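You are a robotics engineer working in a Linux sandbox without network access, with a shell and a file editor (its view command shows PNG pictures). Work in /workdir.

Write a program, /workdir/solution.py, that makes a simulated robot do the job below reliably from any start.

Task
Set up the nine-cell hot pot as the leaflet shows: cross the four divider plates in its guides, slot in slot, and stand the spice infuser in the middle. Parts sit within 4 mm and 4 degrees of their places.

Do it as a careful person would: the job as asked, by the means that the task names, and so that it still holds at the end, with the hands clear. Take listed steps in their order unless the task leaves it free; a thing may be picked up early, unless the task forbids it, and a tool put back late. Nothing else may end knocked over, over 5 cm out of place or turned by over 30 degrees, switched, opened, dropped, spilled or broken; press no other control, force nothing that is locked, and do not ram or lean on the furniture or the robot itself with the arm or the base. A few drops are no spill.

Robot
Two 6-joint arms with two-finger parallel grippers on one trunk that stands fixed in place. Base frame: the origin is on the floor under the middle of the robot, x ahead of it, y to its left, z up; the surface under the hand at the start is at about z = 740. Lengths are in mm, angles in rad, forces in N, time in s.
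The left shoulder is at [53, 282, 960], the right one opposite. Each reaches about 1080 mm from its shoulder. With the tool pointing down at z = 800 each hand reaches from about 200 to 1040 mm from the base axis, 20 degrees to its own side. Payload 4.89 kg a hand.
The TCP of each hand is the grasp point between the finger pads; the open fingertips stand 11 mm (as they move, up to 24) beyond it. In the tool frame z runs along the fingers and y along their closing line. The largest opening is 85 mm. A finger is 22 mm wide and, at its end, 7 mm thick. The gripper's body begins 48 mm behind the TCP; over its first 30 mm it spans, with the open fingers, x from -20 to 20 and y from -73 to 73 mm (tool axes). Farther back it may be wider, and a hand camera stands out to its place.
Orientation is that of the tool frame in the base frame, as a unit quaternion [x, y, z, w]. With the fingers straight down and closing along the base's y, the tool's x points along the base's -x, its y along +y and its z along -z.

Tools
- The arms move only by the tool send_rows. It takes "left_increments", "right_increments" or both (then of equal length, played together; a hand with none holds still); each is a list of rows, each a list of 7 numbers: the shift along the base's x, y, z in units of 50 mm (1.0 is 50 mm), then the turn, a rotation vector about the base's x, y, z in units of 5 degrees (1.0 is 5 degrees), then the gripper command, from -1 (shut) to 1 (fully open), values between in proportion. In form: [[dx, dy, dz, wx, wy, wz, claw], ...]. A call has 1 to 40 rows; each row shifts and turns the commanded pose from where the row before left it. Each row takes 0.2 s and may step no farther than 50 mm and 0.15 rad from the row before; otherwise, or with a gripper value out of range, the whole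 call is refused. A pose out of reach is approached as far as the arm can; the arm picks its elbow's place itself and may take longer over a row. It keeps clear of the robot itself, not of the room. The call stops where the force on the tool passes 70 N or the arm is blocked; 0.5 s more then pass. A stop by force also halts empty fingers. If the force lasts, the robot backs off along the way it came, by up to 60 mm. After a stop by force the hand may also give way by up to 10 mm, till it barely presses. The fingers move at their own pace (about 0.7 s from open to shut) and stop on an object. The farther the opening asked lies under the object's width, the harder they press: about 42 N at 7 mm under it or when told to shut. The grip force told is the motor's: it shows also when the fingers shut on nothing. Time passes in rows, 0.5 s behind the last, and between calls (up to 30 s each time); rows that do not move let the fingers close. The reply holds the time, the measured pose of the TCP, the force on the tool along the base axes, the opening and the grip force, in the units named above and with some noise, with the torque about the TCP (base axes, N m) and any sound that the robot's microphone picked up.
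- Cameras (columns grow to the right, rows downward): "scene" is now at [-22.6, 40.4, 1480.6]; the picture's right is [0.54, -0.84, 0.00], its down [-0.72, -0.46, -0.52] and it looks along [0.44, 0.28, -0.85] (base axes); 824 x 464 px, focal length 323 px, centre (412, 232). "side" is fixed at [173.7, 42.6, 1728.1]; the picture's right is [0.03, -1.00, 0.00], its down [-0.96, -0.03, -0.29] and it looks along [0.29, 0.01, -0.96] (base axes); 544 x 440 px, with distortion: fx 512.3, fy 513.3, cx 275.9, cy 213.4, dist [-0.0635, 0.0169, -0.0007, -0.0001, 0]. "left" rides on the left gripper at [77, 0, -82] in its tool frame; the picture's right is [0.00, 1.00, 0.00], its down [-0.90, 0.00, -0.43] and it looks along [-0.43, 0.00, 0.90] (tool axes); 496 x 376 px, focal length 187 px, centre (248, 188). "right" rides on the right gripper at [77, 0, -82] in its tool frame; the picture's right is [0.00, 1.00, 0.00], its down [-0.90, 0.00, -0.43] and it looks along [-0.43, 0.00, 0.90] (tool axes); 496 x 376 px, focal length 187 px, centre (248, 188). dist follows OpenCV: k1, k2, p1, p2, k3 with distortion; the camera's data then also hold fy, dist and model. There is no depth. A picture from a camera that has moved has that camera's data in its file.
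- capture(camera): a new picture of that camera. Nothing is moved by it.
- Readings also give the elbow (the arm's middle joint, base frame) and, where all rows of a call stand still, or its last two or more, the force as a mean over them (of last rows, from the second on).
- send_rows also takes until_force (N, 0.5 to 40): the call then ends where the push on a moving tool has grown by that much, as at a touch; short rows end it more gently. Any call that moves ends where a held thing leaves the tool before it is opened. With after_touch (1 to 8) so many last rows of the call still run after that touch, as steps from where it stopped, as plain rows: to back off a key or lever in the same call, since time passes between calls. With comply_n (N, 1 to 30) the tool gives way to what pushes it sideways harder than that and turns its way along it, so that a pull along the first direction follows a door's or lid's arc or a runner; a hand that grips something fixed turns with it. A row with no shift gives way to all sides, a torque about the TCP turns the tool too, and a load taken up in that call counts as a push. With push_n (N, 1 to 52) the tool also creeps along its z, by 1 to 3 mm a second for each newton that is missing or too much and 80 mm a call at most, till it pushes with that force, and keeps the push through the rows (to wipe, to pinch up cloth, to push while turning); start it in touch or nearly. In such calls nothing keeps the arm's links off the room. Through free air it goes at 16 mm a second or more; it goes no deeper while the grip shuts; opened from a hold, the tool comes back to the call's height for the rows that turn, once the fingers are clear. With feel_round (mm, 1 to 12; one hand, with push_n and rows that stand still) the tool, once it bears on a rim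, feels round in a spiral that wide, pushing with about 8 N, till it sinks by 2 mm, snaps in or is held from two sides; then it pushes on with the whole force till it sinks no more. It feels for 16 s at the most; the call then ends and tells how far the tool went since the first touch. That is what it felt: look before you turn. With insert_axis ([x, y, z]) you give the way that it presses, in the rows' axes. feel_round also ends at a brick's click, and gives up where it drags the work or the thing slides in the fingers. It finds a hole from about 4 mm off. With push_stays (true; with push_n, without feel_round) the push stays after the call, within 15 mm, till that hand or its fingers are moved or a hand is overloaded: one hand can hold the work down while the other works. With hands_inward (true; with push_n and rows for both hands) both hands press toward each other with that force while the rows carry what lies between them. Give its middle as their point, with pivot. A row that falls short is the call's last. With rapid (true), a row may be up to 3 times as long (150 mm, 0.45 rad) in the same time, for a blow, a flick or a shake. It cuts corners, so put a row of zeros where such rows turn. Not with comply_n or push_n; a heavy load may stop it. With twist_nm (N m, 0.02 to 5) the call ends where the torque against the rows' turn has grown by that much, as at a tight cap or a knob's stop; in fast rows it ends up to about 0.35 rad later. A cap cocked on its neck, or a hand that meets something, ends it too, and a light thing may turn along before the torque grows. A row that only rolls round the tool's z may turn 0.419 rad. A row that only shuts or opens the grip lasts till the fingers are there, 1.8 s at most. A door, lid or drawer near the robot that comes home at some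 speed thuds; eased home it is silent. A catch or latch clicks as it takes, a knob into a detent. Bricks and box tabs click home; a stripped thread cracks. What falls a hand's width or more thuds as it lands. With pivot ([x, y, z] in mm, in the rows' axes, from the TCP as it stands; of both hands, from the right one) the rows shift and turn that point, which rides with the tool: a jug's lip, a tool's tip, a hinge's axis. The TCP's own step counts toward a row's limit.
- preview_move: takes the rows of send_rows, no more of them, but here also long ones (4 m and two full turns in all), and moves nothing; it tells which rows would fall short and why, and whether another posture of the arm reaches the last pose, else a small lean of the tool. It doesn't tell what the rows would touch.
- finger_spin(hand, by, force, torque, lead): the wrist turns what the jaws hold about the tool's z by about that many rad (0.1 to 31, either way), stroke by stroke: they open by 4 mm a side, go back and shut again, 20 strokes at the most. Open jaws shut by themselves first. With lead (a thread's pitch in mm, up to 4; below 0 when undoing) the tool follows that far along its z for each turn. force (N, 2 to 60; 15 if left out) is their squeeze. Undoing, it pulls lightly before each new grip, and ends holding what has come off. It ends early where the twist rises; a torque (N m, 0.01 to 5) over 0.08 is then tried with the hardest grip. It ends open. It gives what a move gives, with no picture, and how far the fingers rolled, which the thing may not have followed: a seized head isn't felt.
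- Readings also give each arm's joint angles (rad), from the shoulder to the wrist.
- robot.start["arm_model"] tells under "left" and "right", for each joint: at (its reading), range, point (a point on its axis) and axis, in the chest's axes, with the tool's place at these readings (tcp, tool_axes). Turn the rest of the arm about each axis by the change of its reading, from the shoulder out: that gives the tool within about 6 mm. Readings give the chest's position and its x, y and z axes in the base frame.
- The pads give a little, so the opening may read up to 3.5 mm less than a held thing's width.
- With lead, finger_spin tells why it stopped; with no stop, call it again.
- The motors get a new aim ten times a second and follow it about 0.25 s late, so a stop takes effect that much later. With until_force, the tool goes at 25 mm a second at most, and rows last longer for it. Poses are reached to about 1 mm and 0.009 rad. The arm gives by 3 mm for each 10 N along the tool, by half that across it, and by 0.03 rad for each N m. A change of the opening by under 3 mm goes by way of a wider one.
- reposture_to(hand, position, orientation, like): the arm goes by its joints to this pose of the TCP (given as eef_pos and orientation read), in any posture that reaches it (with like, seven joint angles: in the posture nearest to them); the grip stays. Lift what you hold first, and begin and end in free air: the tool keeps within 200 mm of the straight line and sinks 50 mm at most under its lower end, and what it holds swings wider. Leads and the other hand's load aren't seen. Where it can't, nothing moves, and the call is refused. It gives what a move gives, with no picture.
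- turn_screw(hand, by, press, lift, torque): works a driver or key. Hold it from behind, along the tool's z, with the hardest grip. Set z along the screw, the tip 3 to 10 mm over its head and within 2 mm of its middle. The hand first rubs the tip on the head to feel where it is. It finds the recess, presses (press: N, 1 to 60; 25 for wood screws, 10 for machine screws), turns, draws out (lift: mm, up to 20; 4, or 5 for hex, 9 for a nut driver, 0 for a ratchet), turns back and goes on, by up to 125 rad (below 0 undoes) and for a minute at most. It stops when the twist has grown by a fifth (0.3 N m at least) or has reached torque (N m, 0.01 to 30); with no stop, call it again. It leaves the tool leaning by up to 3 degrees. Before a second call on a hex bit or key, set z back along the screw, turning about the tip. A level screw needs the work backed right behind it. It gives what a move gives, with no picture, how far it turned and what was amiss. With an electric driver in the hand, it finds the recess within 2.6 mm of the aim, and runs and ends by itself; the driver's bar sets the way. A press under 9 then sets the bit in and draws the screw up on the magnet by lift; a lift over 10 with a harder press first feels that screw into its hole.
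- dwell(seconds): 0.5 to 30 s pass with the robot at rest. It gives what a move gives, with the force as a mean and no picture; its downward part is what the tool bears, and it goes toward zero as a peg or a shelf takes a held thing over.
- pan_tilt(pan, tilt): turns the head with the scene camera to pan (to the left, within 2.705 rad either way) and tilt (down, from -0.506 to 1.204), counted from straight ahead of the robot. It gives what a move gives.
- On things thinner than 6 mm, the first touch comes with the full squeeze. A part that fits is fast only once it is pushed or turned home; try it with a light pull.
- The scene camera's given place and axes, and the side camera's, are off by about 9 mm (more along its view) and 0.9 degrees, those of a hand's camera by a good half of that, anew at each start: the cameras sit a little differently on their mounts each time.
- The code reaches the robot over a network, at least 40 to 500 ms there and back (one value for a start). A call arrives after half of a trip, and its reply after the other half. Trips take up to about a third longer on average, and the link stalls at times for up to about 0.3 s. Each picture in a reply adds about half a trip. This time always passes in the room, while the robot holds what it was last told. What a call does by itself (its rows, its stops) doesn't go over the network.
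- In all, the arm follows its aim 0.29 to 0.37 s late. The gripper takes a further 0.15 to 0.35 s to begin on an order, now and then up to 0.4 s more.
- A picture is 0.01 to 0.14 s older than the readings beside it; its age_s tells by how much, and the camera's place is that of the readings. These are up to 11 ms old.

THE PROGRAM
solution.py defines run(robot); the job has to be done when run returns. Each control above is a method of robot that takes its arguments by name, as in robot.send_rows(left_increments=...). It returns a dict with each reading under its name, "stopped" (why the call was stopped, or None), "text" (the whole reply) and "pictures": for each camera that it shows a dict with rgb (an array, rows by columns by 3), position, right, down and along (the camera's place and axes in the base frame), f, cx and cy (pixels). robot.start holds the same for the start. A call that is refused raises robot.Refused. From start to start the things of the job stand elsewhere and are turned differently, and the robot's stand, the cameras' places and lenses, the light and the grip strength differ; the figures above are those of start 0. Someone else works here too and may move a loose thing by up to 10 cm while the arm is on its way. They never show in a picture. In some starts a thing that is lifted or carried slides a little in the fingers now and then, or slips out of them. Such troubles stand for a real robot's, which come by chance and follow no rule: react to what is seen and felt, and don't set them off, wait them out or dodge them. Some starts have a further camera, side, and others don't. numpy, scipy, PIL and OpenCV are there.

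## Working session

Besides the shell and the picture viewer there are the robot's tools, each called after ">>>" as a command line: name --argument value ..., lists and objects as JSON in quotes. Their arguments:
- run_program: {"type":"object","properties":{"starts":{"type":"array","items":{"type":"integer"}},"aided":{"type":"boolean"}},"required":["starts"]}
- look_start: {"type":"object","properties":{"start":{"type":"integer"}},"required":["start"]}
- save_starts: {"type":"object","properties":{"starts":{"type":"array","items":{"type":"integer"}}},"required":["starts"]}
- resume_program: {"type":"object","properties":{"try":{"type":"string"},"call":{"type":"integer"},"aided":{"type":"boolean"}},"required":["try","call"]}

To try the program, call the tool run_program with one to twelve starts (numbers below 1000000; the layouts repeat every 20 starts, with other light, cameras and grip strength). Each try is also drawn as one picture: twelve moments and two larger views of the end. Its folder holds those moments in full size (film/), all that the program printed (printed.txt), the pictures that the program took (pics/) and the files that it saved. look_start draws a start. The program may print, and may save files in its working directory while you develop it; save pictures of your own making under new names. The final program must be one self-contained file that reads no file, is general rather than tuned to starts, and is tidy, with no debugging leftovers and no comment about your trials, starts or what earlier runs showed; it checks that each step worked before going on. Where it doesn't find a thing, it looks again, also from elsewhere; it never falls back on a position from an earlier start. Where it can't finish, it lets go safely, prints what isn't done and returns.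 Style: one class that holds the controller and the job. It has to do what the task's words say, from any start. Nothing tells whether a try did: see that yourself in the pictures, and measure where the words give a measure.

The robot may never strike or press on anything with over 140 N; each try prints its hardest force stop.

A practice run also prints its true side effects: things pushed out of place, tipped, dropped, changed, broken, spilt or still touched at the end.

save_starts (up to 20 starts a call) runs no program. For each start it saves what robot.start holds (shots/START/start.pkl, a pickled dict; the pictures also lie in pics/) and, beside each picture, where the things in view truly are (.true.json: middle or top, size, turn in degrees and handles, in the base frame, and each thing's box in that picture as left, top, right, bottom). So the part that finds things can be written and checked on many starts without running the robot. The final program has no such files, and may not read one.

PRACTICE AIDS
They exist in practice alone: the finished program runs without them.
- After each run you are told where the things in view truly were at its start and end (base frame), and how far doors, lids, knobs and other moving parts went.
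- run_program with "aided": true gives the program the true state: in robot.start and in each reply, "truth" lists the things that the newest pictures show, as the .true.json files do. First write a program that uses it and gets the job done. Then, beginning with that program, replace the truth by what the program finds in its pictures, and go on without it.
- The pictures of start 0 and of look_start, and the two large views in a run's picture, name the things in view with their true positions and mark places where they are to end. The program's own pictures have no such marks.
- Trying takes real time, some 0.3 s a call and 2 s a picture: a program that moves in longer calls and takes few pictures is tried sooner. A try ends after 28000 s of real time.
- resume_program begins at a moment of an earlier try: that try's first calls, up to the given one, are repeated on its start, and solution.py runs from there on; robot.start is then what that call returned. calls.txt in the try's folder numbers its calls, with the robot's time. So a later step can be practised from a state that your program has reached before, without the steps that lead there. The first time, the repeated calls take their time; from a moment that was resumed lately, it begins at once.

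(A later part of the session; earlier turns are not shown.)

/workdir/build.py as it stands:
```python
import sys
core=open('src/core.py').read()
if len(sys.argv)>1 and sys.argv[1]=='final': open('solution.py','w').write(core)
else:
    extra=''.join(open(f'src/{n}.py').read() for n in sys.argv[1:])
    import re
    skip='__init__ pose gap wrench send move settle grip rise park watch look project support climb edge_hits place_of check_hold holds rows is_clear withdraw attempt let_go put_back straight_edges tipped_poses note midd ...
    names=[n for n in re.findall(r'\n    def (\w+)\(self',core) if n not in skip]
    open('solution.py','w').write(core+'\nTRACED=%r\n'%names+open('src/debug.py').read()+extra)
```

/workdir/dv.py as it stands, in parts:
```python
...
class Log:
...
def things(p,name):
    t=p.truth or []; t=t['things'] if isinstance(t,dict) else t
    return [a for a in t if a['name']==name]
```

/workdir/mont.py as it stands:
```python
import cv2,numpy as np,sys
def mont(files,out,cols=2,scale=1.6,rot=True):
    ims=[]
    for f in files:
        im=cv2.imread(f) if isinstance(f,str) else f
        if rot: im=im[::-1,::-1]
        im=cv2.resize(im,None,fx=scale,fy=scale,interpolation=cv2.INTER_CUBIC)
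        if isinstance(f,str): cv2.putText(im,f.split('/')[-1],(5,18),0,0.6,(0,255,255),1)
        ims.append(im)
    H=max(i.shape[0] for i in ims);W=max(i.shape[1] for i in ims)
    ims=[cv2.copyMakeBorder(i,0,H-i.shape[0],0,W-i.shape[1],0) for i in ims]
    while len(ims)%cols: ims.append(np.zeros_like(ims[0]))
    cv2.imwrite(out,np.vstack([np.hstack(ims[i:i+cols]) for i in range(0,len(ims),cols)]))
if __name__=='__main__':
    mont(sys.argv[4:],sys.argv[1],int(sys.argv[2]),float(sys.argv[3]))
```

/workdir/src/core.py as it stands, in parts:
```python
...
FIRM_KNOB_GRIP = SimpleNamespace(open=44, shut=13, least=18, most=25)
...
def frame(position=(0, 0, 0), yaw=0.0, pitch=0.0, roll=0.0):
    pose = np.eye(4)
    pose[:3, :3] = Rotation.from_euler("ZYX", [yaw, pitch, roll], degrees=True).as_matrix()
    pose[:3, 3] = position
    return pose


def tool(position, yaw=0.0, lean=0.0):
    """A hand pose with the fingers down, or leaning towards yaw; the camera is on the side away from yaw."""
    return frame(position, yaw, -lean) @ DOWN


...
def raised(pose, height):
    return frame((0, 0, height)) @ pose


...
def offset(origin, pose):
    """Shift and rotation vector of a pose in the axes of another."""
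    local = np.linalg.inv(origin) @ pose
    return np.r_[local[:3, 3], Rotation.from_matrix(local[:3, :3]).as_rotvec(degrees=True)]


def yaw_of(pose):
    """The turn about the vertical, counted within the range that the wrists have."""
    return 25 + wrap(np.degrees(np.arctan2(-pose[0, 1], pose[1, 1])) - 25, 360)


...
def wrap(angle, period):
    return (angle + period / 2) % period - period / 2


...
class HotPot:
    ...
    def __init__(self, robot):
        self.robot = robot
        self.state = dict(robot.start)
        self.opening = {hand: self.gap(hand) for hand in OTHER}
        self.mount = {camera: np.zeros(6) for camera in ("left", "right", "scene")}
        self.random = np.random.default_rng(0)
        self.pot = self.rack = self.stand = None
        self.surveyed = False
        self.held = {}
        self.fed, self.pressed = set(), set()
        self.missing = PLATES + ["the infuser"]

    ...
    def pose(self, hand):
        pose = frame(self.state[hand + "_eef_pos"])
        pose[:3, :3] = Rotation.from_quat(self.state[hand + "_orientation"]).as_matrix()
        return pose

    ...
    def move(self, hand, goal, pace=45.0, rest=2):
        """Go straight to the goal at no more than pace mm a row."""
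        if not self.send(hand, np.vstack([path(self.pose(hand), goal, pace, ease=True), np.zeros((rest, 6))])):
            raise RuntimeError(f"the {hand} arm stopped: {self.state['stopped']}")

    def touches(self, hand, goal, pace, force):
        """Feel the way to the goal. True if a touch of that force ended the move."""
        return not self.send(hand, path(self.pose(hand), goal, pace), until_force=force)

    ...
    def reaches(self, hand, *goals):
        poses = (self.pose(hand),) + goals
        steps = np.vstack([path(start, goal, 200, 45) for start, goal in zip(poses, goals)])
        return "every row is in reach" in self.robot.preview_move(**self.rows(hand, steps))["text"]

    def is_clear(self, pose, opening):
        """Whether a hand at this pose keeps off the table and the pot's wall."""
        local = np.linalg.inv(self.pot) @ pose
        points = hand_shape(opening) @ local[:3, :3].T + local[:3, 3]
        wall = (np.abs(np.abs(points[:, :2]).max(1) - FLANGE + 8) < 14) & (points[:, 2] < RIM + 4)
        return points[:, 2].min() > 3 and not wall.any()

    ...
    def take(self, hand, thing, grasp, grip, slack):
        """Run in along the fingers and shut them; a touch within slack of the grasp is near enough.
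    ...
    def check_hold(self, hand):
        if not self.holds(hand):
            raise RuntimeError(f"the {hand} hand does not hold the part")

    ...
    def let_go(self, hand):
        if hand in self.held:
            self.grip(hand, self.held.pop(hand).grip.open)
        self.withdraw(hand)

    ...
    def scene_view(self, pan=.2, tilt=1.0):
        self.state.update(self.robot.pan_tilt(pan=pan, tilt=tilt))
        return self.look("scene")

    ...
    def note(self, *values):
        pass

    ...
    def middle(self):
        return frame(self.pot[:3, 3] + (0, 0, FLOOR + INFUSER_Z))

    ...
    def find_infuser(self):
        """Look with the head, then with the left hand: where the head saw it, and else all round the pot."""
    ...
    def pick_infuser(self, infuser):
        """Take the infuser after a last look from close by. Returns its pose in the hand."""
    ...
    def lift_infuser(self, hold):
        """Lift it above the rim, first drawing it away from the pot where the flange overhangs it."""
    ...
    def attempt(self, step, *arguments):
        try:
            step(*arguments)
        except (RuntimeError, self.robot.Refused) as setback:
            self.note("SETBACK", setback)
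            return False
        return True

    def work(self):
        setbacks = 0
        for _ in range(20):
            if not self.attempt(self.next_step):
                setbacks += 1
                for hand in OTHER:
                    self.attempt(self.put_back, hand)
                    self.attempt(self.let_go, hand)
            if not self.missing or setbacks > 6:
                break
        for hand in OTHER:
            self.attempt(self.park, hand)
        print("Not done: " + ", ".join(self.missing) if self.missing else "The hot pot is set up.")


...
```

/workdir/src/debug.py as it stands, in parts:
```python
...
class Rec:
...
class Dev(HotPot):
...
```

>>> run_program --starts '[35,36,37,38,39,40,41,42]' --aided true

```text
start 35: the program ran to its end; ended at 540 s after 339 calls; force stops 0; side effects: none; picture: runs/015_start35/film.png
truly, at the start (base frame, mm): square pot middle [387.0, 189.0, 785.0], turned 172.0 degrees; divider plate middle [477.0, -43.0, 792.0], turned 3.0 degrees; divider plate middle [478.0, -79.0, 792.0], turned 3.0 degrees; divider plate middle [480.0, -115.0, 792.0], turned 3.0 degrees; divider plate middle [482.0, -151.0, 792.0], turned 3.0 degrees; spice infuser middle [384.0, 403.0, 792.0], turned -71.0 degrees; plate holder middle [479.0, -96.0, 758.0], turned -87.0 degrees; leaflet middle [726.0, 157.0, 873.0], turned -92.0 degrees; test key middle [442.0, -490.0, 811.0], slid to -0.0 (shut 0.0, open 3.0); leaflet middle [785.0, -520.0, 873.0], turned -90.0 degrees
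truly, at the end (base frame, mm): square pot middle [387.0, 189.0, 785.0], turned 172.0 degrees; divider plate middle [393.0, 229.0, 784.0], turned -8.0 degrees; divider plate middle [382.0, 150.0, 784.0], turned -8.0 degrees; divider plate middle [347.0, 195.0, 784.0], turned 82.0 degrees; divider plate middle [427.0, 184.0, 784.0], turned 82.0 degrees; spice infuser middle [389.0, 187.0, 796.0], turned -70.0 degrees; test key middle [442.0, -490.0, 811.0], slid to -0.0 (shut 0.0, open 3.0); leaflet middle [785.0, -520.0, 873.0], turned -90.0 degrees; plate holder middle [479.0, -97.0, 758.0], turned -87.0 degrees; blue lane button middle [471.0, -644.0, 764.0], turned -90.0 degrees
truly, parts that move: test key slides from 0 (shut) to 3 (open) mm: -0 at the start, -0 to -0 on the way, -0 at the end
The hot pot is set up.

start 36: the program ran to its end; ended at 470 s after 349 calls; force stops 0; side effects: none; picture: runs/015_start36/film.png
truly, at the start (base frame, mm): square pot middle [447.0, 175.0, 785.0], turned -84.0 degrees; divider plate middle [483.0, -71.0, 792.0], turned -7.0 degrees; divider plate middle [479.0, -107.0, 792.0], turned -7.0 degrees; divider plate middle [475.0, -143.0, 792.0], turned -7.0 degrees; divider plate middle [471.0, -179.0, 792.0], turned -7.0 degrees; spice infuser middle [419.0, 387.0, 792.0], turned 61.0 degrees; leaflet middle [762.0, 122.0, 873.0], turned -94.0 degrees; plate holder middle [477.0, -124.0, 758.0], turned -97.0 degrees; test key middle [492.0, -490.0, 811.0], slid to -0.0 (shut 0.0, open 3.0)
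truly, at the end (base frame, mm): square pot middle [447.0, 175.0, 785.0], turned -84.0 degrees; divider plate middle [444.0, 214.0, 784.0], turned 6.0 degrees; divider plate middle [451.0, 135.0, 784.0], turned 6.0 degrees; divider plate middle [407.0, 171.0, 784.0], turned 96.0 degrees; divider plate middle [487.0, 178.0, 784.0], turned 96.0 degrees; spice infuser middle [446.0, 176.0, 796.0], turned 61.0 degrees; test key middle [492.0, -490.0, 811.0], slid to -0.0 (shut 0.0, open 3.0); plate holder middle [477.0, -125.0, 758.0], turned -97.0 degrees; blue lane button middle [521.0, -644.0, 764.0], turned -90.0 degrees; leaflet middle [835.0, -520.0, 873.0], turned -90.0 degrees
truly, parts that move: test key slides from 0 (shut) to 3 (open) mm: -0 at the start, -0 to -0 on the way, -0 at the end
The hot pot is set up.

start 37: the program ran to its end; ended at 520 s after 342 calls; force stops 0; side effects: none; picture: runs/015_start37/film.png
truly, at the start (base frame, mm): square pot middle [415.0, 163.0, 785.0], turned -94.0 degrees; divider plate middle [346.0, -47.0, 792.0], turned 16.0 degrees; divider plate middle [356.0, -81.0, 792.0], turned 16.0 degrees; divider plate middle [366.0, -116.0, 792.0], turned 16.0 degrees; divider plate middle [376.0, -151.0, 792.0], turned 16.0 degrees; spice infuser middle [439.0, 369.0, 792.0], turned -161.0 degrees; plate holder middle [361.0, -97.0, 758.0], turned -74.0 degrees; leaflet middle [695.0, 64.0, 873.0], turned -86.0 degrees; test key middle [442.0, -490.0, 811.0], slid to -0.0 (shut 0.0, open 3.0)
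truly, at the end (base frame, mm): square pot middle [415.0, 163.0, 785.0], turned -94.0 degrees; divider plate middle [419.0, 203.0, 784.0], turned -4.0 degrees; divider plate middle [412.0, 123.0, 784.0], turned -4.0 degrees; divider plate middle [376.0, 167.0, 784.0], turned 86.0 degrees; divider plate middle [455.0, 159.0, 784.0], turned 86.0 degrees; spice infuser middle [414.0, 161.0, 796.0], turned -161.0 degrees; test key middle [442.0, -490.0, 811.0], slid to -0.0 (shut 0.0, open 3.0); leaflet middle [785.0, -520.0, 873.0], turned -90.0 degrees; blue lane button middle [471.0, -644.0, 764.0], turned -90.0 degrees
truly, parts that move: test key slides from 0 (shut) to 3 (open) mm: -0 at the start, -0 to -0 on the way, -0 at the end
The hot pot is set up.

start 38: the program ran to its end; ended at 525 s after 350 calls; force stops 0; side effects: none; picture: runs/015_start38/film.png
truly, at the start (base frame, mm): square pot middle [516.0, 70.0, 785.0], turned -90.0 degrees; divider plate middle [459.0, -146.0, 792.0], turned 20.0 degrees; divider plate middle [471.0, -180.0, 792.0], turned 20.0 degrees; divider plate middle [483.0, -214.0, 792.0], turned 20.0 degrees; divider plate middle [495.0, -248.0, 792.0], turned 20.0 degrees; spice infuser middle [514.0, 281.0, 792.0], turned 138.0 degrees; plate holder middle [476.0, -196.0, 758.0], turned -70.0 degrees; test key middle [542.0, -590.0, 811.0], slid to -0.0 (shut 0.0, open 3.0); leaflet middle [808.0, 27.0, 873.0], turned -82.0 degrees
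truly, at the end (base frame, mm): 
truly, parts that move: test key slides from 0 (shut) to 3 (open) mm: -0 at the start, -0 to -0 on the way, -0 at the end
The hot pot is set up.

start 39: the program ran to its end; ended at 473 s after 338 calls; force stops 0; side effects: none; picture: runs/015_start39/film.png
truly, at the start (base frame, mm): square pot middle [374.0, 155.0, 785.0], turned -89.0 degrees; divider plate middle [466.0, -55.0, 792.0], turned -17.0 degrees; divider plate middle [456.0, -90.0, 792.0], turned -17.0 degrees; divider plate middle [445.0, -124.0, 792.0], turned -17.0 degrees; divider plate middle [435.0, -159.0, 792.0], turned -17.0 degrees; spice infuser middle [366.0, 368.0, 792.0], turned -57.0 degrees; leaflet middle [724.0, 163.0, 873.0], turned -87.0 degrees; plate holder middle [451.0, -106.0, 758.0], turned -107.0 degrees; test key middle [442.0, -490.0, 811.0], slid to -0.0 (shut 0.0, open 3.0)
truly, at the end (base frame, mm): 
truly, parts that move: test key slides from 0 (shut) to 3 (open) mm: -0 at the start, -0 to -0 on the way, -0 at the end
The hot pot is set up.

start 40: the program ran to its end; ended at 508 s after 353 calls; force stops 0; side effects: none; picture: runs/015_start40/film.png
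truly, at the start (base frame, mm): square pot middle [419.0, 160.0, 785.0], turned -91.0 degrees; divider plate middle [422.0, -37.0, 792.0], turned -4.0 degrees; divider plate middle [419.0, -73.0, 792.0], turned -4.0 degrees; divider plate middle [417.0, -109.0, 792.0], turned -4.0 degrees; divider plate middle [414.0, -144.0, 792.0], turned -4.0 degrees; spice infuser middle [375.0, 374.0, 792.0], turned -178.0 degrees; plate holder middle [418.0, -89.0, 758.0], turned -94.0 degrees; leaflet middle [729.0, 117.0, 873.0], turned -76.0 degrees; test key middle [442.0, -490.0, 811.0], slid to -0.0 (shut 0.0, open 3.0); leaflet middle [785.0, -520.0, 873.0], turned -90.0 degrees
truly, at the end (base frame, mm): 
truly, parts that move: test key slides from 0 (shut) to 3 (open) mm: -0 at the start, -0 to -0 on the way, -0 at the end
The hot pot is set up.

start 41: the program ran to its end; ended at 508 s after 327 calls; force stops 0; side effects: none; picture: runs/015_start41/film.png
truly, at the start (base frame, mm): square pot middle [454.0, 155.0, 785.0], turned -89.0 degrees; divider plate middle [510.0, -70.0, 792.0], turned -13.0 degrees; divider plate middle [502.0, -105.0, 792.0], turned -13.0 degrees; divider plate middle [494.0, -141.0, 792.0], turned -13.0 degrees; divider plate middle [486.0, -176.0, 792.0], turned -13.0 degrees; spice infuser middle [445.0, 362.0, 792.0], turned 139.0 degrees; leaflet middle [780.0, 196.0, 873.0], turned -87.0 degrees; plate holder middle [498.0, -122.0, 758.0], turned -103.0 degrees; test key middle [492.0, -490.0, 811.0], slid to -0.0 (shut 0.0, open 3.0)
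truly, at the end (base frame, mm): 
truly, parts that move: test key slides from 0 (shut) to 3 (open) mm: -0 at the start, -0 to -0 on the way, -0 at the end
The hot pot is set up.

start 42: the program ran to its end; ended at 584 s after 390 calls; force stops 0; side effects: none; picture: runs/015_start42/film.png
truly, at the start (base frame, mm): square pot middle [381.0, 155.0, 785.0], turned -92.0 degrees; divider plate middle [327.0, -43.0, 792.0], turned 7.0 degrees; divider plate middle [331.0, -78.0, 792.0], turned 7.0 degrees; divider plate middle [336.0, -114.0, 792.0], turned 7.0 degrees; divider plate middle [340.0, -150.0, 792.0], turned 7.0 degrees; spice infuser middle [437.0, 361.0, 792.0], turned -154.0 degrees; leaflet middle [724.0, 147.0, 873.0], turned -99.0 degrees; plate holder middle [333.0, -95.0, 758.0], turned -83.0 degrees; test key middle [442.0, -490.0, 811.0], slid to -0.0 (shut 0.0, open 3.0)
truly, at the end (base frame, mm): square pot middle [381.0, 155.0, 785.0], turned -92.0 degrees; divider plate middle [382.0, 194.0, 784.0], turned -2.0 degrees; divider plate middle [380.0, 114.0, 784.0], turned -2.0 degrees; divider plate middle [341.0, 156.0, 784.0], turned 88.0 degrees; divider plate middle [421.0, 152.0, 784.0], turned 88.0 degrees; spice infuser middle [381.0, 156.0, 796.0], turned -152.0 degrees; test key middle [442.0, -490.0, 811.0], slid to -0.0 (shut 0.0, open 3.0); leaflet middle [785.0, -520.0, 873.0], turned -90.0 degrees; blue lane button middle [471.0, -644.0, 764.0], turned -90.0 degrees
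truly, parts that move: test key slides from 0 (shut) to 3 (open) mm: -0 at the start, -0 to -0 on the way, -0 at the end
SETBACK call 318 the left arm stopped: stopped in row 10 (left hand): the held thing le
The hot pot is set up.
```

View /workdir/runs/015_start39/film.png

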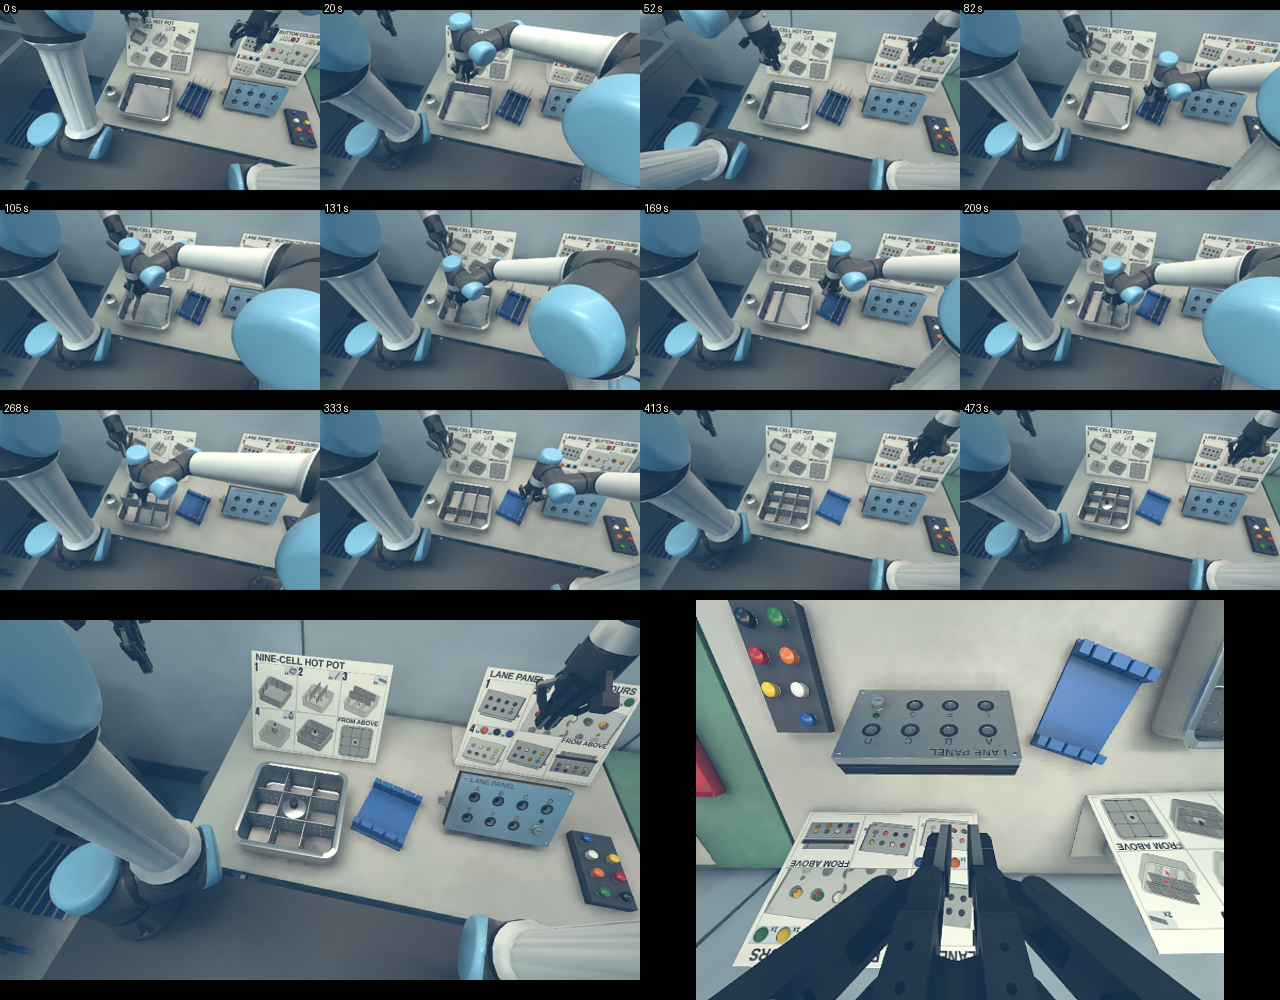

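```bash
cd /workdir; ls runs/015_start39 runs/015_start39/film; tail -25 runs/015_start39/notes.txt | cut -c1-220; grep -n -E "SETBACK|RAISE|STOP|HEARD|TRUTH" runs/015_*/notes.txt | cut -c1-330
```

```text
runs/015_start39:
calls.txt
film
film.png
log.pkl
notes.txt
pics
printed.txt
solution.py

runs/015_start39/film:
00_0s.png
01_20s.png
02_52s.png
03_82s.png
04_105s.png
05_131s.png
06_169s.png
07_209s.png
08_268s.png
09_333s.png
10_413s.png
11_473s.png
325 449.8 set_infuser>enter_cell P[  0.2  -0.   48.3 180.    0.6 180. ]
327 453.4 set_infuser>touches True
331 459.7 next_step>set_infuser None
331 459.7 attempt>next_step None
333 461.2 pic left next_step/overview
334 461.2 pic right next_step/overview
334 461.2 track_pot>refine (P[374.3 155.2 739.8   0.9   0.    0. ] 0.82)
334 461.2 overview>track_pot True
334 461.2 next_step>overview (left right)
334 461.2 standing_infuser>search (P[373.5 154.8 793.8   0.    0.    0. ] [0.63 0.63 0.63 0.63])
334 461.2 standing_infuser>refine (P[373.9 154.2 795.8   0.    0.    0. ] 0.57)
334 461.2 next_step>standing_infuser P[373.9 154.2 795.8   0.    0.    0. ]
334 461.2 edge_is_at>refine (P[373.7 194.8 786.1   1.   -0.2  -0. ] 0.52)
334 461.2 is_seated>edge_is_at True
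334 461.2 next_step>is_seated True
334 461.2 edge_is_at>refine (P[375.  115.9 784.5   1.   -0.5  -0. ] 0.53)
334 461.2 is_seated>edge_is_at True
334 461.2 next_step>is_seated True
334 461.2 edge_is_at>refine (P[334.8 154.6 784.3  90.9   0.1  -0. ] 0.52)
334 461.2 is_seated>edge_is_at True
334 461.2 next_step>is_seated True
334 461.2 edge_is_at>refine (P[414.4 155.9 784.1  91.    0.1   0. ] 0.65)
334 461.2 is_seated>edge_is_at True
334 461.2 next_step>is_seated True
334 461.2 attempt>next_step None
runs/015_start42/notes.txt:385:318 463.2 STOP ['set_infuser', 'lift_infuser', 'move'] stopped in row 10 (left hand): the held thing left the tool; the commanded pose is now the measured one
runs/015_start42/notes.txt:386:318 463.2 RAISE lift_infuser the left arm stopped: stopped in row 10 (left hand): the held thing left the tool; the commanded pose is now the measured one
runs/015_start42/notes.txt:387:318 463.2 RAISE set_infuser the left arm stopped: stopped in row 10 (left hand): the held thing left the tool; the commanded pose is now the measured one
runs/015_start42/notes.txt:388:318 463.2 RAISE next_step the left arm stopped: stopped in row 10 (left hand): the held thing left the tool; the commanded pose is now the measured one
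runs/015_start42/notes.txt:389:318 463.2 SETBACK the left arm stopped: stopped in row 10 (left hand): the held thing left the tool; the commanded pose is now the measured one
runs/015_start42/notes.txt:390:318 463.2 TRUTH []
```

```bash
cd /workdir && cat > t29.py <<'E'
from dv import *
import sys
for run in sorted(r[5:] for p in sys.argv[1:] for r in glob.glob('runs/'+p+'*')):
    L=Log(run); last=[p for p in L.pics if things(p,'square pot') and things(p,'spice infuser')]
    seq=''.join('T' if p.truth and things(p,'square pot') else '.' for p in L.pics)
    p=last[-1]; pot=things(p,'square pot')[0]; P=frame(pot['centre'],wrap(pot['yaw'],90))
    out=[]
    for t in things(p,'divider plate')+things(p,'spice infuser'):
        o=offset(P,frame(t['centre']))[:3]; out.append('(%.0f %.0f %.0f|%.0f %.0f)'%(*o,wrap(t['yaw']-pot['yaw'],90) if 'plate' in t['name'] else 0,t['tilt']))
    print(run,'side' in L.start['pictures'],p.n,len(L.calls),seq[-12:],' '.join(out))
E
python t29.py 015 012
```

```text
012_start23 True 317 327 TTTTTTTTTT.. (-0 41 -1|0 0) (0 -39 -1|0 0) (-40 1 -1|0 180) (41 1 -1|0 180) (-0 1 119|0 1)
012_start24 True 328 328 TTTTTTTTTTTT (-0 40 -1|0 0) (0 -40 -1|0 0) (-40 -0 -1|0 180) (40 0 -1|0 180) (0 1 11|0 0)
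012_start25 True 349 349 .......TTTTT (1 40 -1|0 0) (1 -40 -1|0 0) (-40 -1 -1|0 180) (40 -0 -1|0 180) (0 2 11|0 0)
012_start26 True 336 336 TTTTTTTTTTTT (-0 39 -1|0 0) (0 -41 -1|0 0) (-40 -1 -1|0 180) (40 -2 -1|0 180) (-1 0 11|0 0)
012_start27 True 347 347 TTTTTTTTTTTT (0 40 -1|0 0) (1 -40 -1|0 0) (-40 -1 -1|0 180) (40 -0 -1|0 180) (-1 0 11|0 0)
012_start28 True 257 344 TTT......... (-0 40 -1|0 0) (-1 -40 -1|0 0) (-41 -0 -1|0 180) (38 0 101|0 180) (48 205 7|0 0)
012_start29 True 353 353 TTTTTTTTTTTT (0 39 -1|0 0) (0 -41 -1|0 0) (-40 -1 -1|0 180) (40 -1 -1|0 180) (-1 0 11|0 0)
012_start30 True 324 324 TTTTTTTTTTTT (1 40 -1|0 0) (0 -40 -1|0 0) (-39 -0 -1|0 180) (40 -1 -1|-1 180) (0 1 11|0 0)
012_start31 True 347 347 ..........TT (1 40 -1|0 0) (0 -40 -1|0 0) (-40 -0 -1|0 180) (41 0 -1|0 180) (0 1 11|0 0)
012_start32 True 252 339 TTT......... (0 40 -1|0 0) (-1 -40 -1|0 0) (-41 0 -1|0 180) (38 2 113|1 179) (-111 210 7|0 0)
012_start33 True 337 337 TTT.......TT (0 40 -1|0 0) (0 -40 -1|0 0) (-40 0 -1|0 180) (40 0 -1|0 180) (-1 0 11|0 0)
012_start34 True 339 339 TTTTTTTTTTTT (1 39 -1|0 0) (1 -41 -1|0 0) (-39 -1 -1|0 180) (40 -1 -1|-1 180) (-1 1 11|0 0)
015_start35 True 335 339 TTTTTTTTTTTT (0 40 -1|0 0) (0 -39 -1|0 0) (-40 0 -1|0 180) (40 1 -1|0 180) (2 -2 11|0 0)
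015_start36 True 345 349 TTT.......TT (1 39 -1|0 0) (-0 -40 -1|0 0) (-40 0 -1|0 180) (40 -1 -1|0 180) (-1 1 11|0 0)
015_start37 True 338 342 TTT.......TT (1 40 -1|0 0) (-0 -40 -1|0 0) (-39 1 -1|0 180) (40 -1 -1|0 180) (-1 -2 11|0 0)
015_start38 True 254 350 TTT......... (0 41 -1|0 0) (0 -39 -1|0 0) (-40 1 -1|0 180) (40 2 113|0 179) (-2 211 7|0 0)
015_start39 True 321 338 TTTTTTTTTT.. (0 -40 -1|0 0) (-0 40 -1|0 0) (-40 -0 -1|0 180) (40 -1 -1|0 180) (-1 0 119|0 0)
015_start40 True 332 353 TTTTTTTTTT.. (-1 40 -1|0 0) (-0 -40 -1|0 0) (-40 0 -1|1 180) (40 1 -1|0 180) (1 1 120|0 0)
015_start41 True 313 327 TTTTTTTTTT.. (-0 40 -1|0 0) (0 -40 -1|0 0) (-41 -0 -1|0 180) (40 -1 -1|0 180) (-2 -1 119|0 1)
015_start42 True 386 390 .......TTTTT (-0 39 -1|0 0) (0 -41 -1|0 0) (-40 -0 -1|0 180) (40 -2 -1|0 180) (-0 1 11|0 0)
```

```bash
cd /workdir && python - <<'E'
s=open('src/core.py').read()
s=s.replace('''            self.note("SETBACK", setback)
            return False''','''            self.note("SETBACK", setback)
            self.trouble = setback
            return False''')
s=s.replace('''        self.pot = self.rack = self.stand = None
''','''        self.pot = self.rack = self.stand = self.trouble = None
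''')
s=s.replace('''print("Not done: " + ", ".join(self.missing) if self.missing else "The hot pot is set up.")''','''print(f"Not done: {', '.join(self.missing)} ({self.trouble})" if self.missing else "The hot pot is set up.")''')
open('src/core.py','w').write(s)
b=open('build.py').read()
b=b.replace("open('solution.py','w').write(core)\nelse","""
    core=core.replace('    def note(self, *values):\\n        pass\\n\\n','')
    open('solution.py','w').write(''.join(l for l in core.splitlines(True) if 'self.note(' not in l))
else""")
open('build.py','w').write(b)
E
python build.py final && grep -c note solution.py; python -c "import solution" && wc -l solution.py
```

```text
0
940 solution.py
```

>>> run_program --starts '[43,44,45,46]' --aided false

```text
start 43: the program ran to its end; ended at 476 s after 339 calls; force stops 0; side effects: none; picture: runs/016_start43/film.png
truly, at the start (base frame, mm): square pot middle [377.0, 257.0, 785.0], turned -92.0 degrees; divider plate middle [348.0, 46.0, 792.0], turned 4.0 degrees; divider plate middle [350.0, 10.0, 792.0], turned 4.0 degrees; divider plate middle [353.0, -26.0, 792.0], turned 4.0 degrees; divider plate middle [355.0, -62.0, 792.0], turned 4.0 degrees; spice infuser middle [468.0, 483.0, 792.0], turned 155.0 degrees; leaflet middle [678.0, 192.0, 873.0], turned -76.0 degrees; plate holder middle [351.0, -7.0, 758.0], turned -86.0 degrees
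truly, at the end (base frame, mm): square pot middle [377.0, 257.0, 785.0], turned -92.0 degrees; divider plate middle [378.0, 297.0, 784.0], turned -2.0 degrees; divider plate middle [376.0, 217.0, 784.0], turned -2.0 degrees; divider plate middle [337.0, 258.0, 784.0], turned 88.0 degrees; divider plate middle [417.0, 256.0, 784.0], turned 88.0 degrees; spice infuser middle [377.0, 256.0, 796.0], turned 152.0 degrees; test key middle [442.0, -390.0, 811.0], slid to -0.0 (shut 0.0, open 3.0); leaflet middle [785.0, -420.0, 873.0], turned -90.0 degrees; blue lane button middle [471.0, -544.0, 764.0], turned -90.0 degrees; button holder middle [396.0, -570.0, 752.0], turned -90.0 degrees
truly, parts that move: test key slides from 0 (shut) to 3 (open) mm: -0 at the start, -0 to -0 on the way, -0 at the end
The hot pot is set up.

start 44: the program ran to its end; ended at 528 s after 351 calls; force stops 0; side effects: none; picture: runs/016_start44/film.png
truly, at the start (base frame, mm): square pot middle [440.0, 122.0, 785.0], turned -89.0 degrees; divider plate middle [464.0, -110.0, 792.0], turned -19.0 degrees; divider plate middle [452.0, -144.0, 792.0], turned -19.0 degrees; divider plate middle [441.0, -178.0, 792.0], turned -19.0 degrees; divider plate middle [429.0, -212.0, 792.0], turned -19.0 degrees; spice infuser middle [473.0, 321.0, 792.0], turned 145.0 degrees; leaflet middle [788.0, 94.0, 873.0], turned -81.0 degrees; test key middle [492.0, -540.0, 811.0], slid to -0.0 (shut 0.0, open 3.0); plate holder middle [447.0, -160.0, 758.0], turned -109.0 degrees; leaflet middle [835.0, -570.0, 873.0], turned -90.0 degrees; blue lane button middle [521.0, -694.0, 764.0], turned -90.0 degrees
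truly, at the end (base frame, mm): 
truly, parts that move: test key slides from 0 (shut) to 3 (open) mm: -0 at the start, -0 to -0 on the way, -0 at the end
The hot pot is set up.

start 45: the program ran to its end; ended at 502 s after 355 calls; force stops 0; side effects: none; picture: runs/016_start45/film.png
truly, at the start (base frame, mm): square pot middle [419.0, 59.0, 785.0], turned -87.0 degrees; divider plate middle [484.0, -149.0, 792.0], turned 12.0 degrees; divider plate middle [491.0, -185.0, 792.0], turned 12.0 degrees; divider plate middle [499.0, -220.0, 792.0], turned 12.0 degrees; divider plate middle [506.0, -255.0, 792.0], turned 12.0 degrees; spice infuser middle [346.0, 297.0, 792.0], turned 72.0 degrees; plate holder middle [495.0, -201.0, 758.0], turned -78.0 degrees; leaflet middle [796.0, 55.0, 873.0], turned -97.0 degrees; test key middle [492.0, -590.0, 811.0], slid to -0.0 (shut 0.0, open 3.0)
truly, at the end (base frame, mm): square pot middle [419.0, 59.0, 785.0], turned -87.0 degrees; divider plate middle [418.0, 99.0, 784.0], turned 3.0 degrees; divider plate middle [422.0, 19.0, 784.0], turned 3.0 degrees; divider plate middle [379.0, 57.0, 784.0], turned 93.0 degrees; divider plate middle [459.0, 60.0, 784.0], turned 93.0 degrees; spice infuser middle [419.0, 59.0, 796.0], turned 71.0 degrees; test key middle [492.0, -590.0, 811.0], slid to -0.0 (shut 0.0, open 3.0); plate holder middle [495.0, -201.0, 758.0], turned -78.0 degrees
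truly, parts that move: test key slides from 0 (shut) to 3 (open) mm: -0 at the start, -0 to -0 on the way, -0 at the end
The hot pot is set up.

start 46: the program ran to its end; ended at 562 s after 375 calls; force stops 0; side effects: none; picture: runs/016_start46/film.png
truly, at the start (base frame, mm): square pot middle [495.0, 179.0, 785.0], turned -86.0 degrees; divider plate middle [544.0, -57.0, 792.0], turned -30.0 degrees; divider plate middle [526.0, -88.0, 792.0], turned -30.0 degrees; divider plate middle [508.0, -119.0, 792.0], turned -30.0 degrees; divider plate middle [489.0, -150.0, 792.0], turned -30.0 degrees; spice infuser middle [494.0, 382.0, 792.0], turned 160.0 degrees; plate holder middle [517.0, -102.0, 758.0], turned -120.0 degrees; leaflet middle [781.0, 114.0, 873.0], turned -88.0 degrees; test key middle [492.0, -490.0, 811.0], slid to -0.0 (shut 0.0, open 3.0)
truly, at the end (base frame, mm): 
truly, parts that move: test key slides from 0 (shut) to 3 (open) mm: -0 at the start, -0 to -0 on the way, -0 at the end
The hot pot is set up.
```

```bash
cd /workdir && cp solution.py tmp/final_016.py && ls runs/016_start44 runs/016_start44/pics | head -80 | tr '\n' ' '; tail -8 runs/016_start46/calls.txt | cut -c1-200
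```

```text
runs/016_start44: calls.txt film film.png pics printed.txt solution.py  runs/016_start44/pics: 000_left.json 000_left.png 000_right.json 000_right.png 000_scene.json 000_scene.png 000_side.json 000_side.png 007_scene.json 007_scene.png 010_right.json 010_right.png 012_right.json 012_right.png 015_right.json 015_right.png 017_right.json 017_right.png 020_right.json 020_right.png 025_left.json 025_left.png 027_left.json 027_left.png 030_left.json 030_left.png 032_left.json 032_left.png 035_left.json 035_left.png 039_right.json 039_right.png 040_left.json 040_left.png 042_right.json 042_right.png 045_right.json 045_right.png 048_right.json 048_right.png 060_right.json 060_right.png 061_left.json 061_left.png 124_right.json 124_right.png 125_left.json 125_left.png 128_right.json 128_right.png 130_right.json 130_right.png 133_right.json 133_right.png 144_right.json 144_right.png 145_left.json 145_left.png 206_right.json 206_right.png 207_left.json 207_left.png 210_right.json 210_right.png 212_right.json 212_right.png 215_right.json 215_right.png 225_right.json 225_right.png 226_left.json 368 547.9 s send_rows
369 549.5 s send_rows
370 549.7 s capture
371 550.0 s capture
372 552.2 s send_rows
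373 555.5 s send_rows
374 556.6 s send_rows
375 561.6 s send_rows
```

```bash
cd /workdir && cat > last.py <<'E'
import sys,glob,cv2,numpy as np
runs=sorted(r for p in sys.argv[1:] for r in glob.glob('runs/'+p+'*')); ims=[]
for r in runs:
    f=sorted(glob.glob(r+'/pics/*_left.png'))[-1]; im=cv2.imread(f)[20:280,118:378]
    im=cv2.resize(im,(390,390),interpolation=cv2.INTER_CUBIC); cv2.putText(im,r[5:],(4,16),0,.55,(0,0,255),2); ims.append(im)
while len(ims)%4: ims.append(np.zeros_like(ims[0]))
cv2.imwrite('tmp/last.png',np.vstack([np.hstack(ims[i:i+4]) for i in range(0,len(ims),4)]))
E
python last.py 016
```

```text
(no output)
```

View /workdir/tmp/last.png

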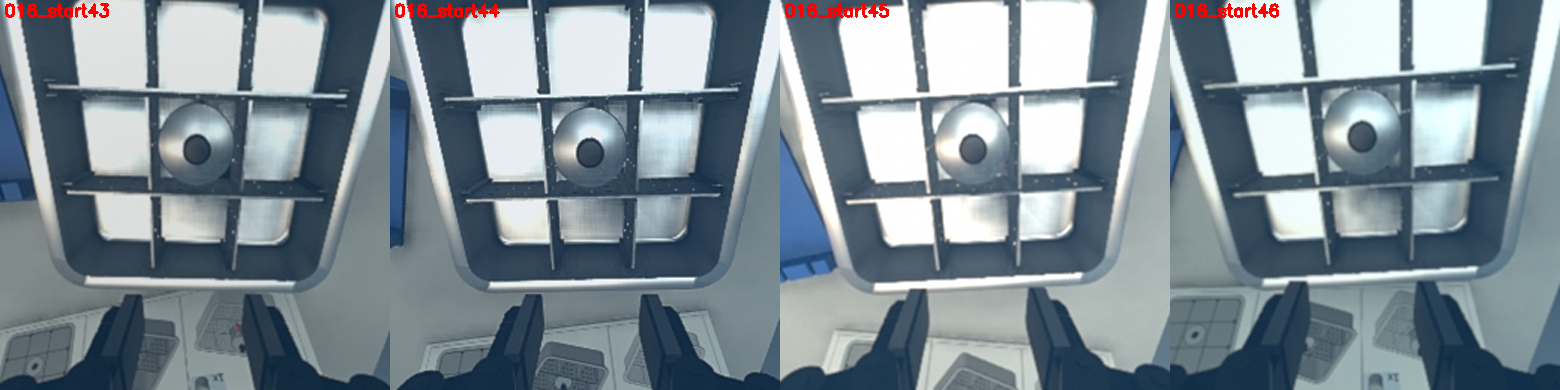

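```bash
cd /workdir && cat > src/faults.py <<'E'

class Faults(Dev):
    """Practice only: puts the infuser somewhere awkward once, then lets the normal job go on."""
    def setup(self):
        self.rng = np.random.default_rng(int(self.robot.start['pictures']['scene']['rgb'].astype(np.int64).sum()))
        self.staged = False
        self.kind = KINDS[self.rng.integers(len(KINDS))]
        if NO_PLATES: self.is_seated = lambda views, index: True
    def set_infuser(self, in_cell):
        if self.staged: return Dev.set_infuser(self, in_cell)
        u = self.rng.uniform
        inf = self.find_infuser()
        if self.kind == 'lying':
            rel = tool((0, 0, 53.5), 0, -45)
            self.opening['left'] = 44
            for spin in (0, 180, -90, 30, -30):
                g = inf @ frame(yaw=spin) @ rel
                if self.is_clear(g, 44) and self.reaches('left', raised(g @ frame((0, 0, -47)), 90), g): break
            self.move('left', raised(g @ frame((0, 0, -47)), 90))
            hold = self.take('left', inf @ frame(yaw=spin), g, FIRM_KNOB_GRIP, 4)
            stand = self.stand; self.lift_infuser(hold); self.check_hold('left')
            loc = offset(self.pot, inf)
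            for _ in range(300):
                heading = u(-180, 180); x = np.clip(loc[0] + u(-60, 60), -100, 100)
                y = 124 + 33 * abs(np.cos(np.radians(heading))) + 52 * abs(np.sin(np.radians(heading))) + u(12, 40)
                lying = self.pot @ frame((x, y, 34), heading, -90)
                goal = lying @ np.linalg.inv(hold)
                if goal[2, 2] > -.5: lying = self.pot @ frame((x, y, 34), heading, 90); goal = lying @ np.linalg.inv(hold)
                if self.is_clear(goal, 44) and self.is_clear(goal @ frame((0, 0, -45)), 44) and self.reaches('left', raised(goal, 170), goal, goal @ frame((0, 0, -45))): break
            self.move('left', raised(goal, 170), 20); self.move('left', raised(goal, 15), 12)
            self.touches('left', raised(goal, -15), 2, 3)
            self.let_go('left')
        else:
            hold = self.pick_infuser(inf); self.lift_infuser(hold); self.check_hold('left')
            if self.kind == 'near':
                x, y = u(-135, 135), u(160, 180)
                place = self.pot @ frame((x, y, 52)); wide = self.pot @ frame((x, 185, 52))
                place, wide = frame(place[:3, 3], yaw_of(self.pot) + 90), frame(wide[:3, 3], yaw_of(self.pot) + 90)
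                self.move('left', raised(wide, 120) @ np.linalg.inv(hold), 25)
                self.move('left', raised(wide, 8) @ np.linalg.inv(hold), 12)
                self.touches('left', raised(place, 8) @ np.linalg.inv(hold), 3, 3)
                self.touches('left', raised(self.pose('left'), -20), 2, 3)
            else:
                x, y = u(-70, 70), u(-10, 150)
                self.move('left', raised(frame((self.middle() @ (x, y, 0, 1))[:3]), 110) @ np.linalg.inv(hold), 25)
            self.let_go('left')
        self.staged = True
        self.scene_view()
        t = [(t['centre'], t['yaw'], t['tilt']) for t in self.robot.things('spice infuser')]
        print('STAGED', self.kind, 'call', len(self.robot.calls), round(x), round(y), t); self.robot.note('STAGED', self.kind, t)
def run(robot):
    rec = Rec(robot); job = Faults(rec); rec.job = job; job.setup()
    try: job.work()
    finally: pickle.dump(dict(calls=rec.calls, start=robot.start), open('log.pkl', 'wb'))
E
echo "KINDS=['near','lying','lying']; NO_PLATES=True" > src/opt.py; python build.py faults opt && python -c "import solution"
```

```text
(no output)
```

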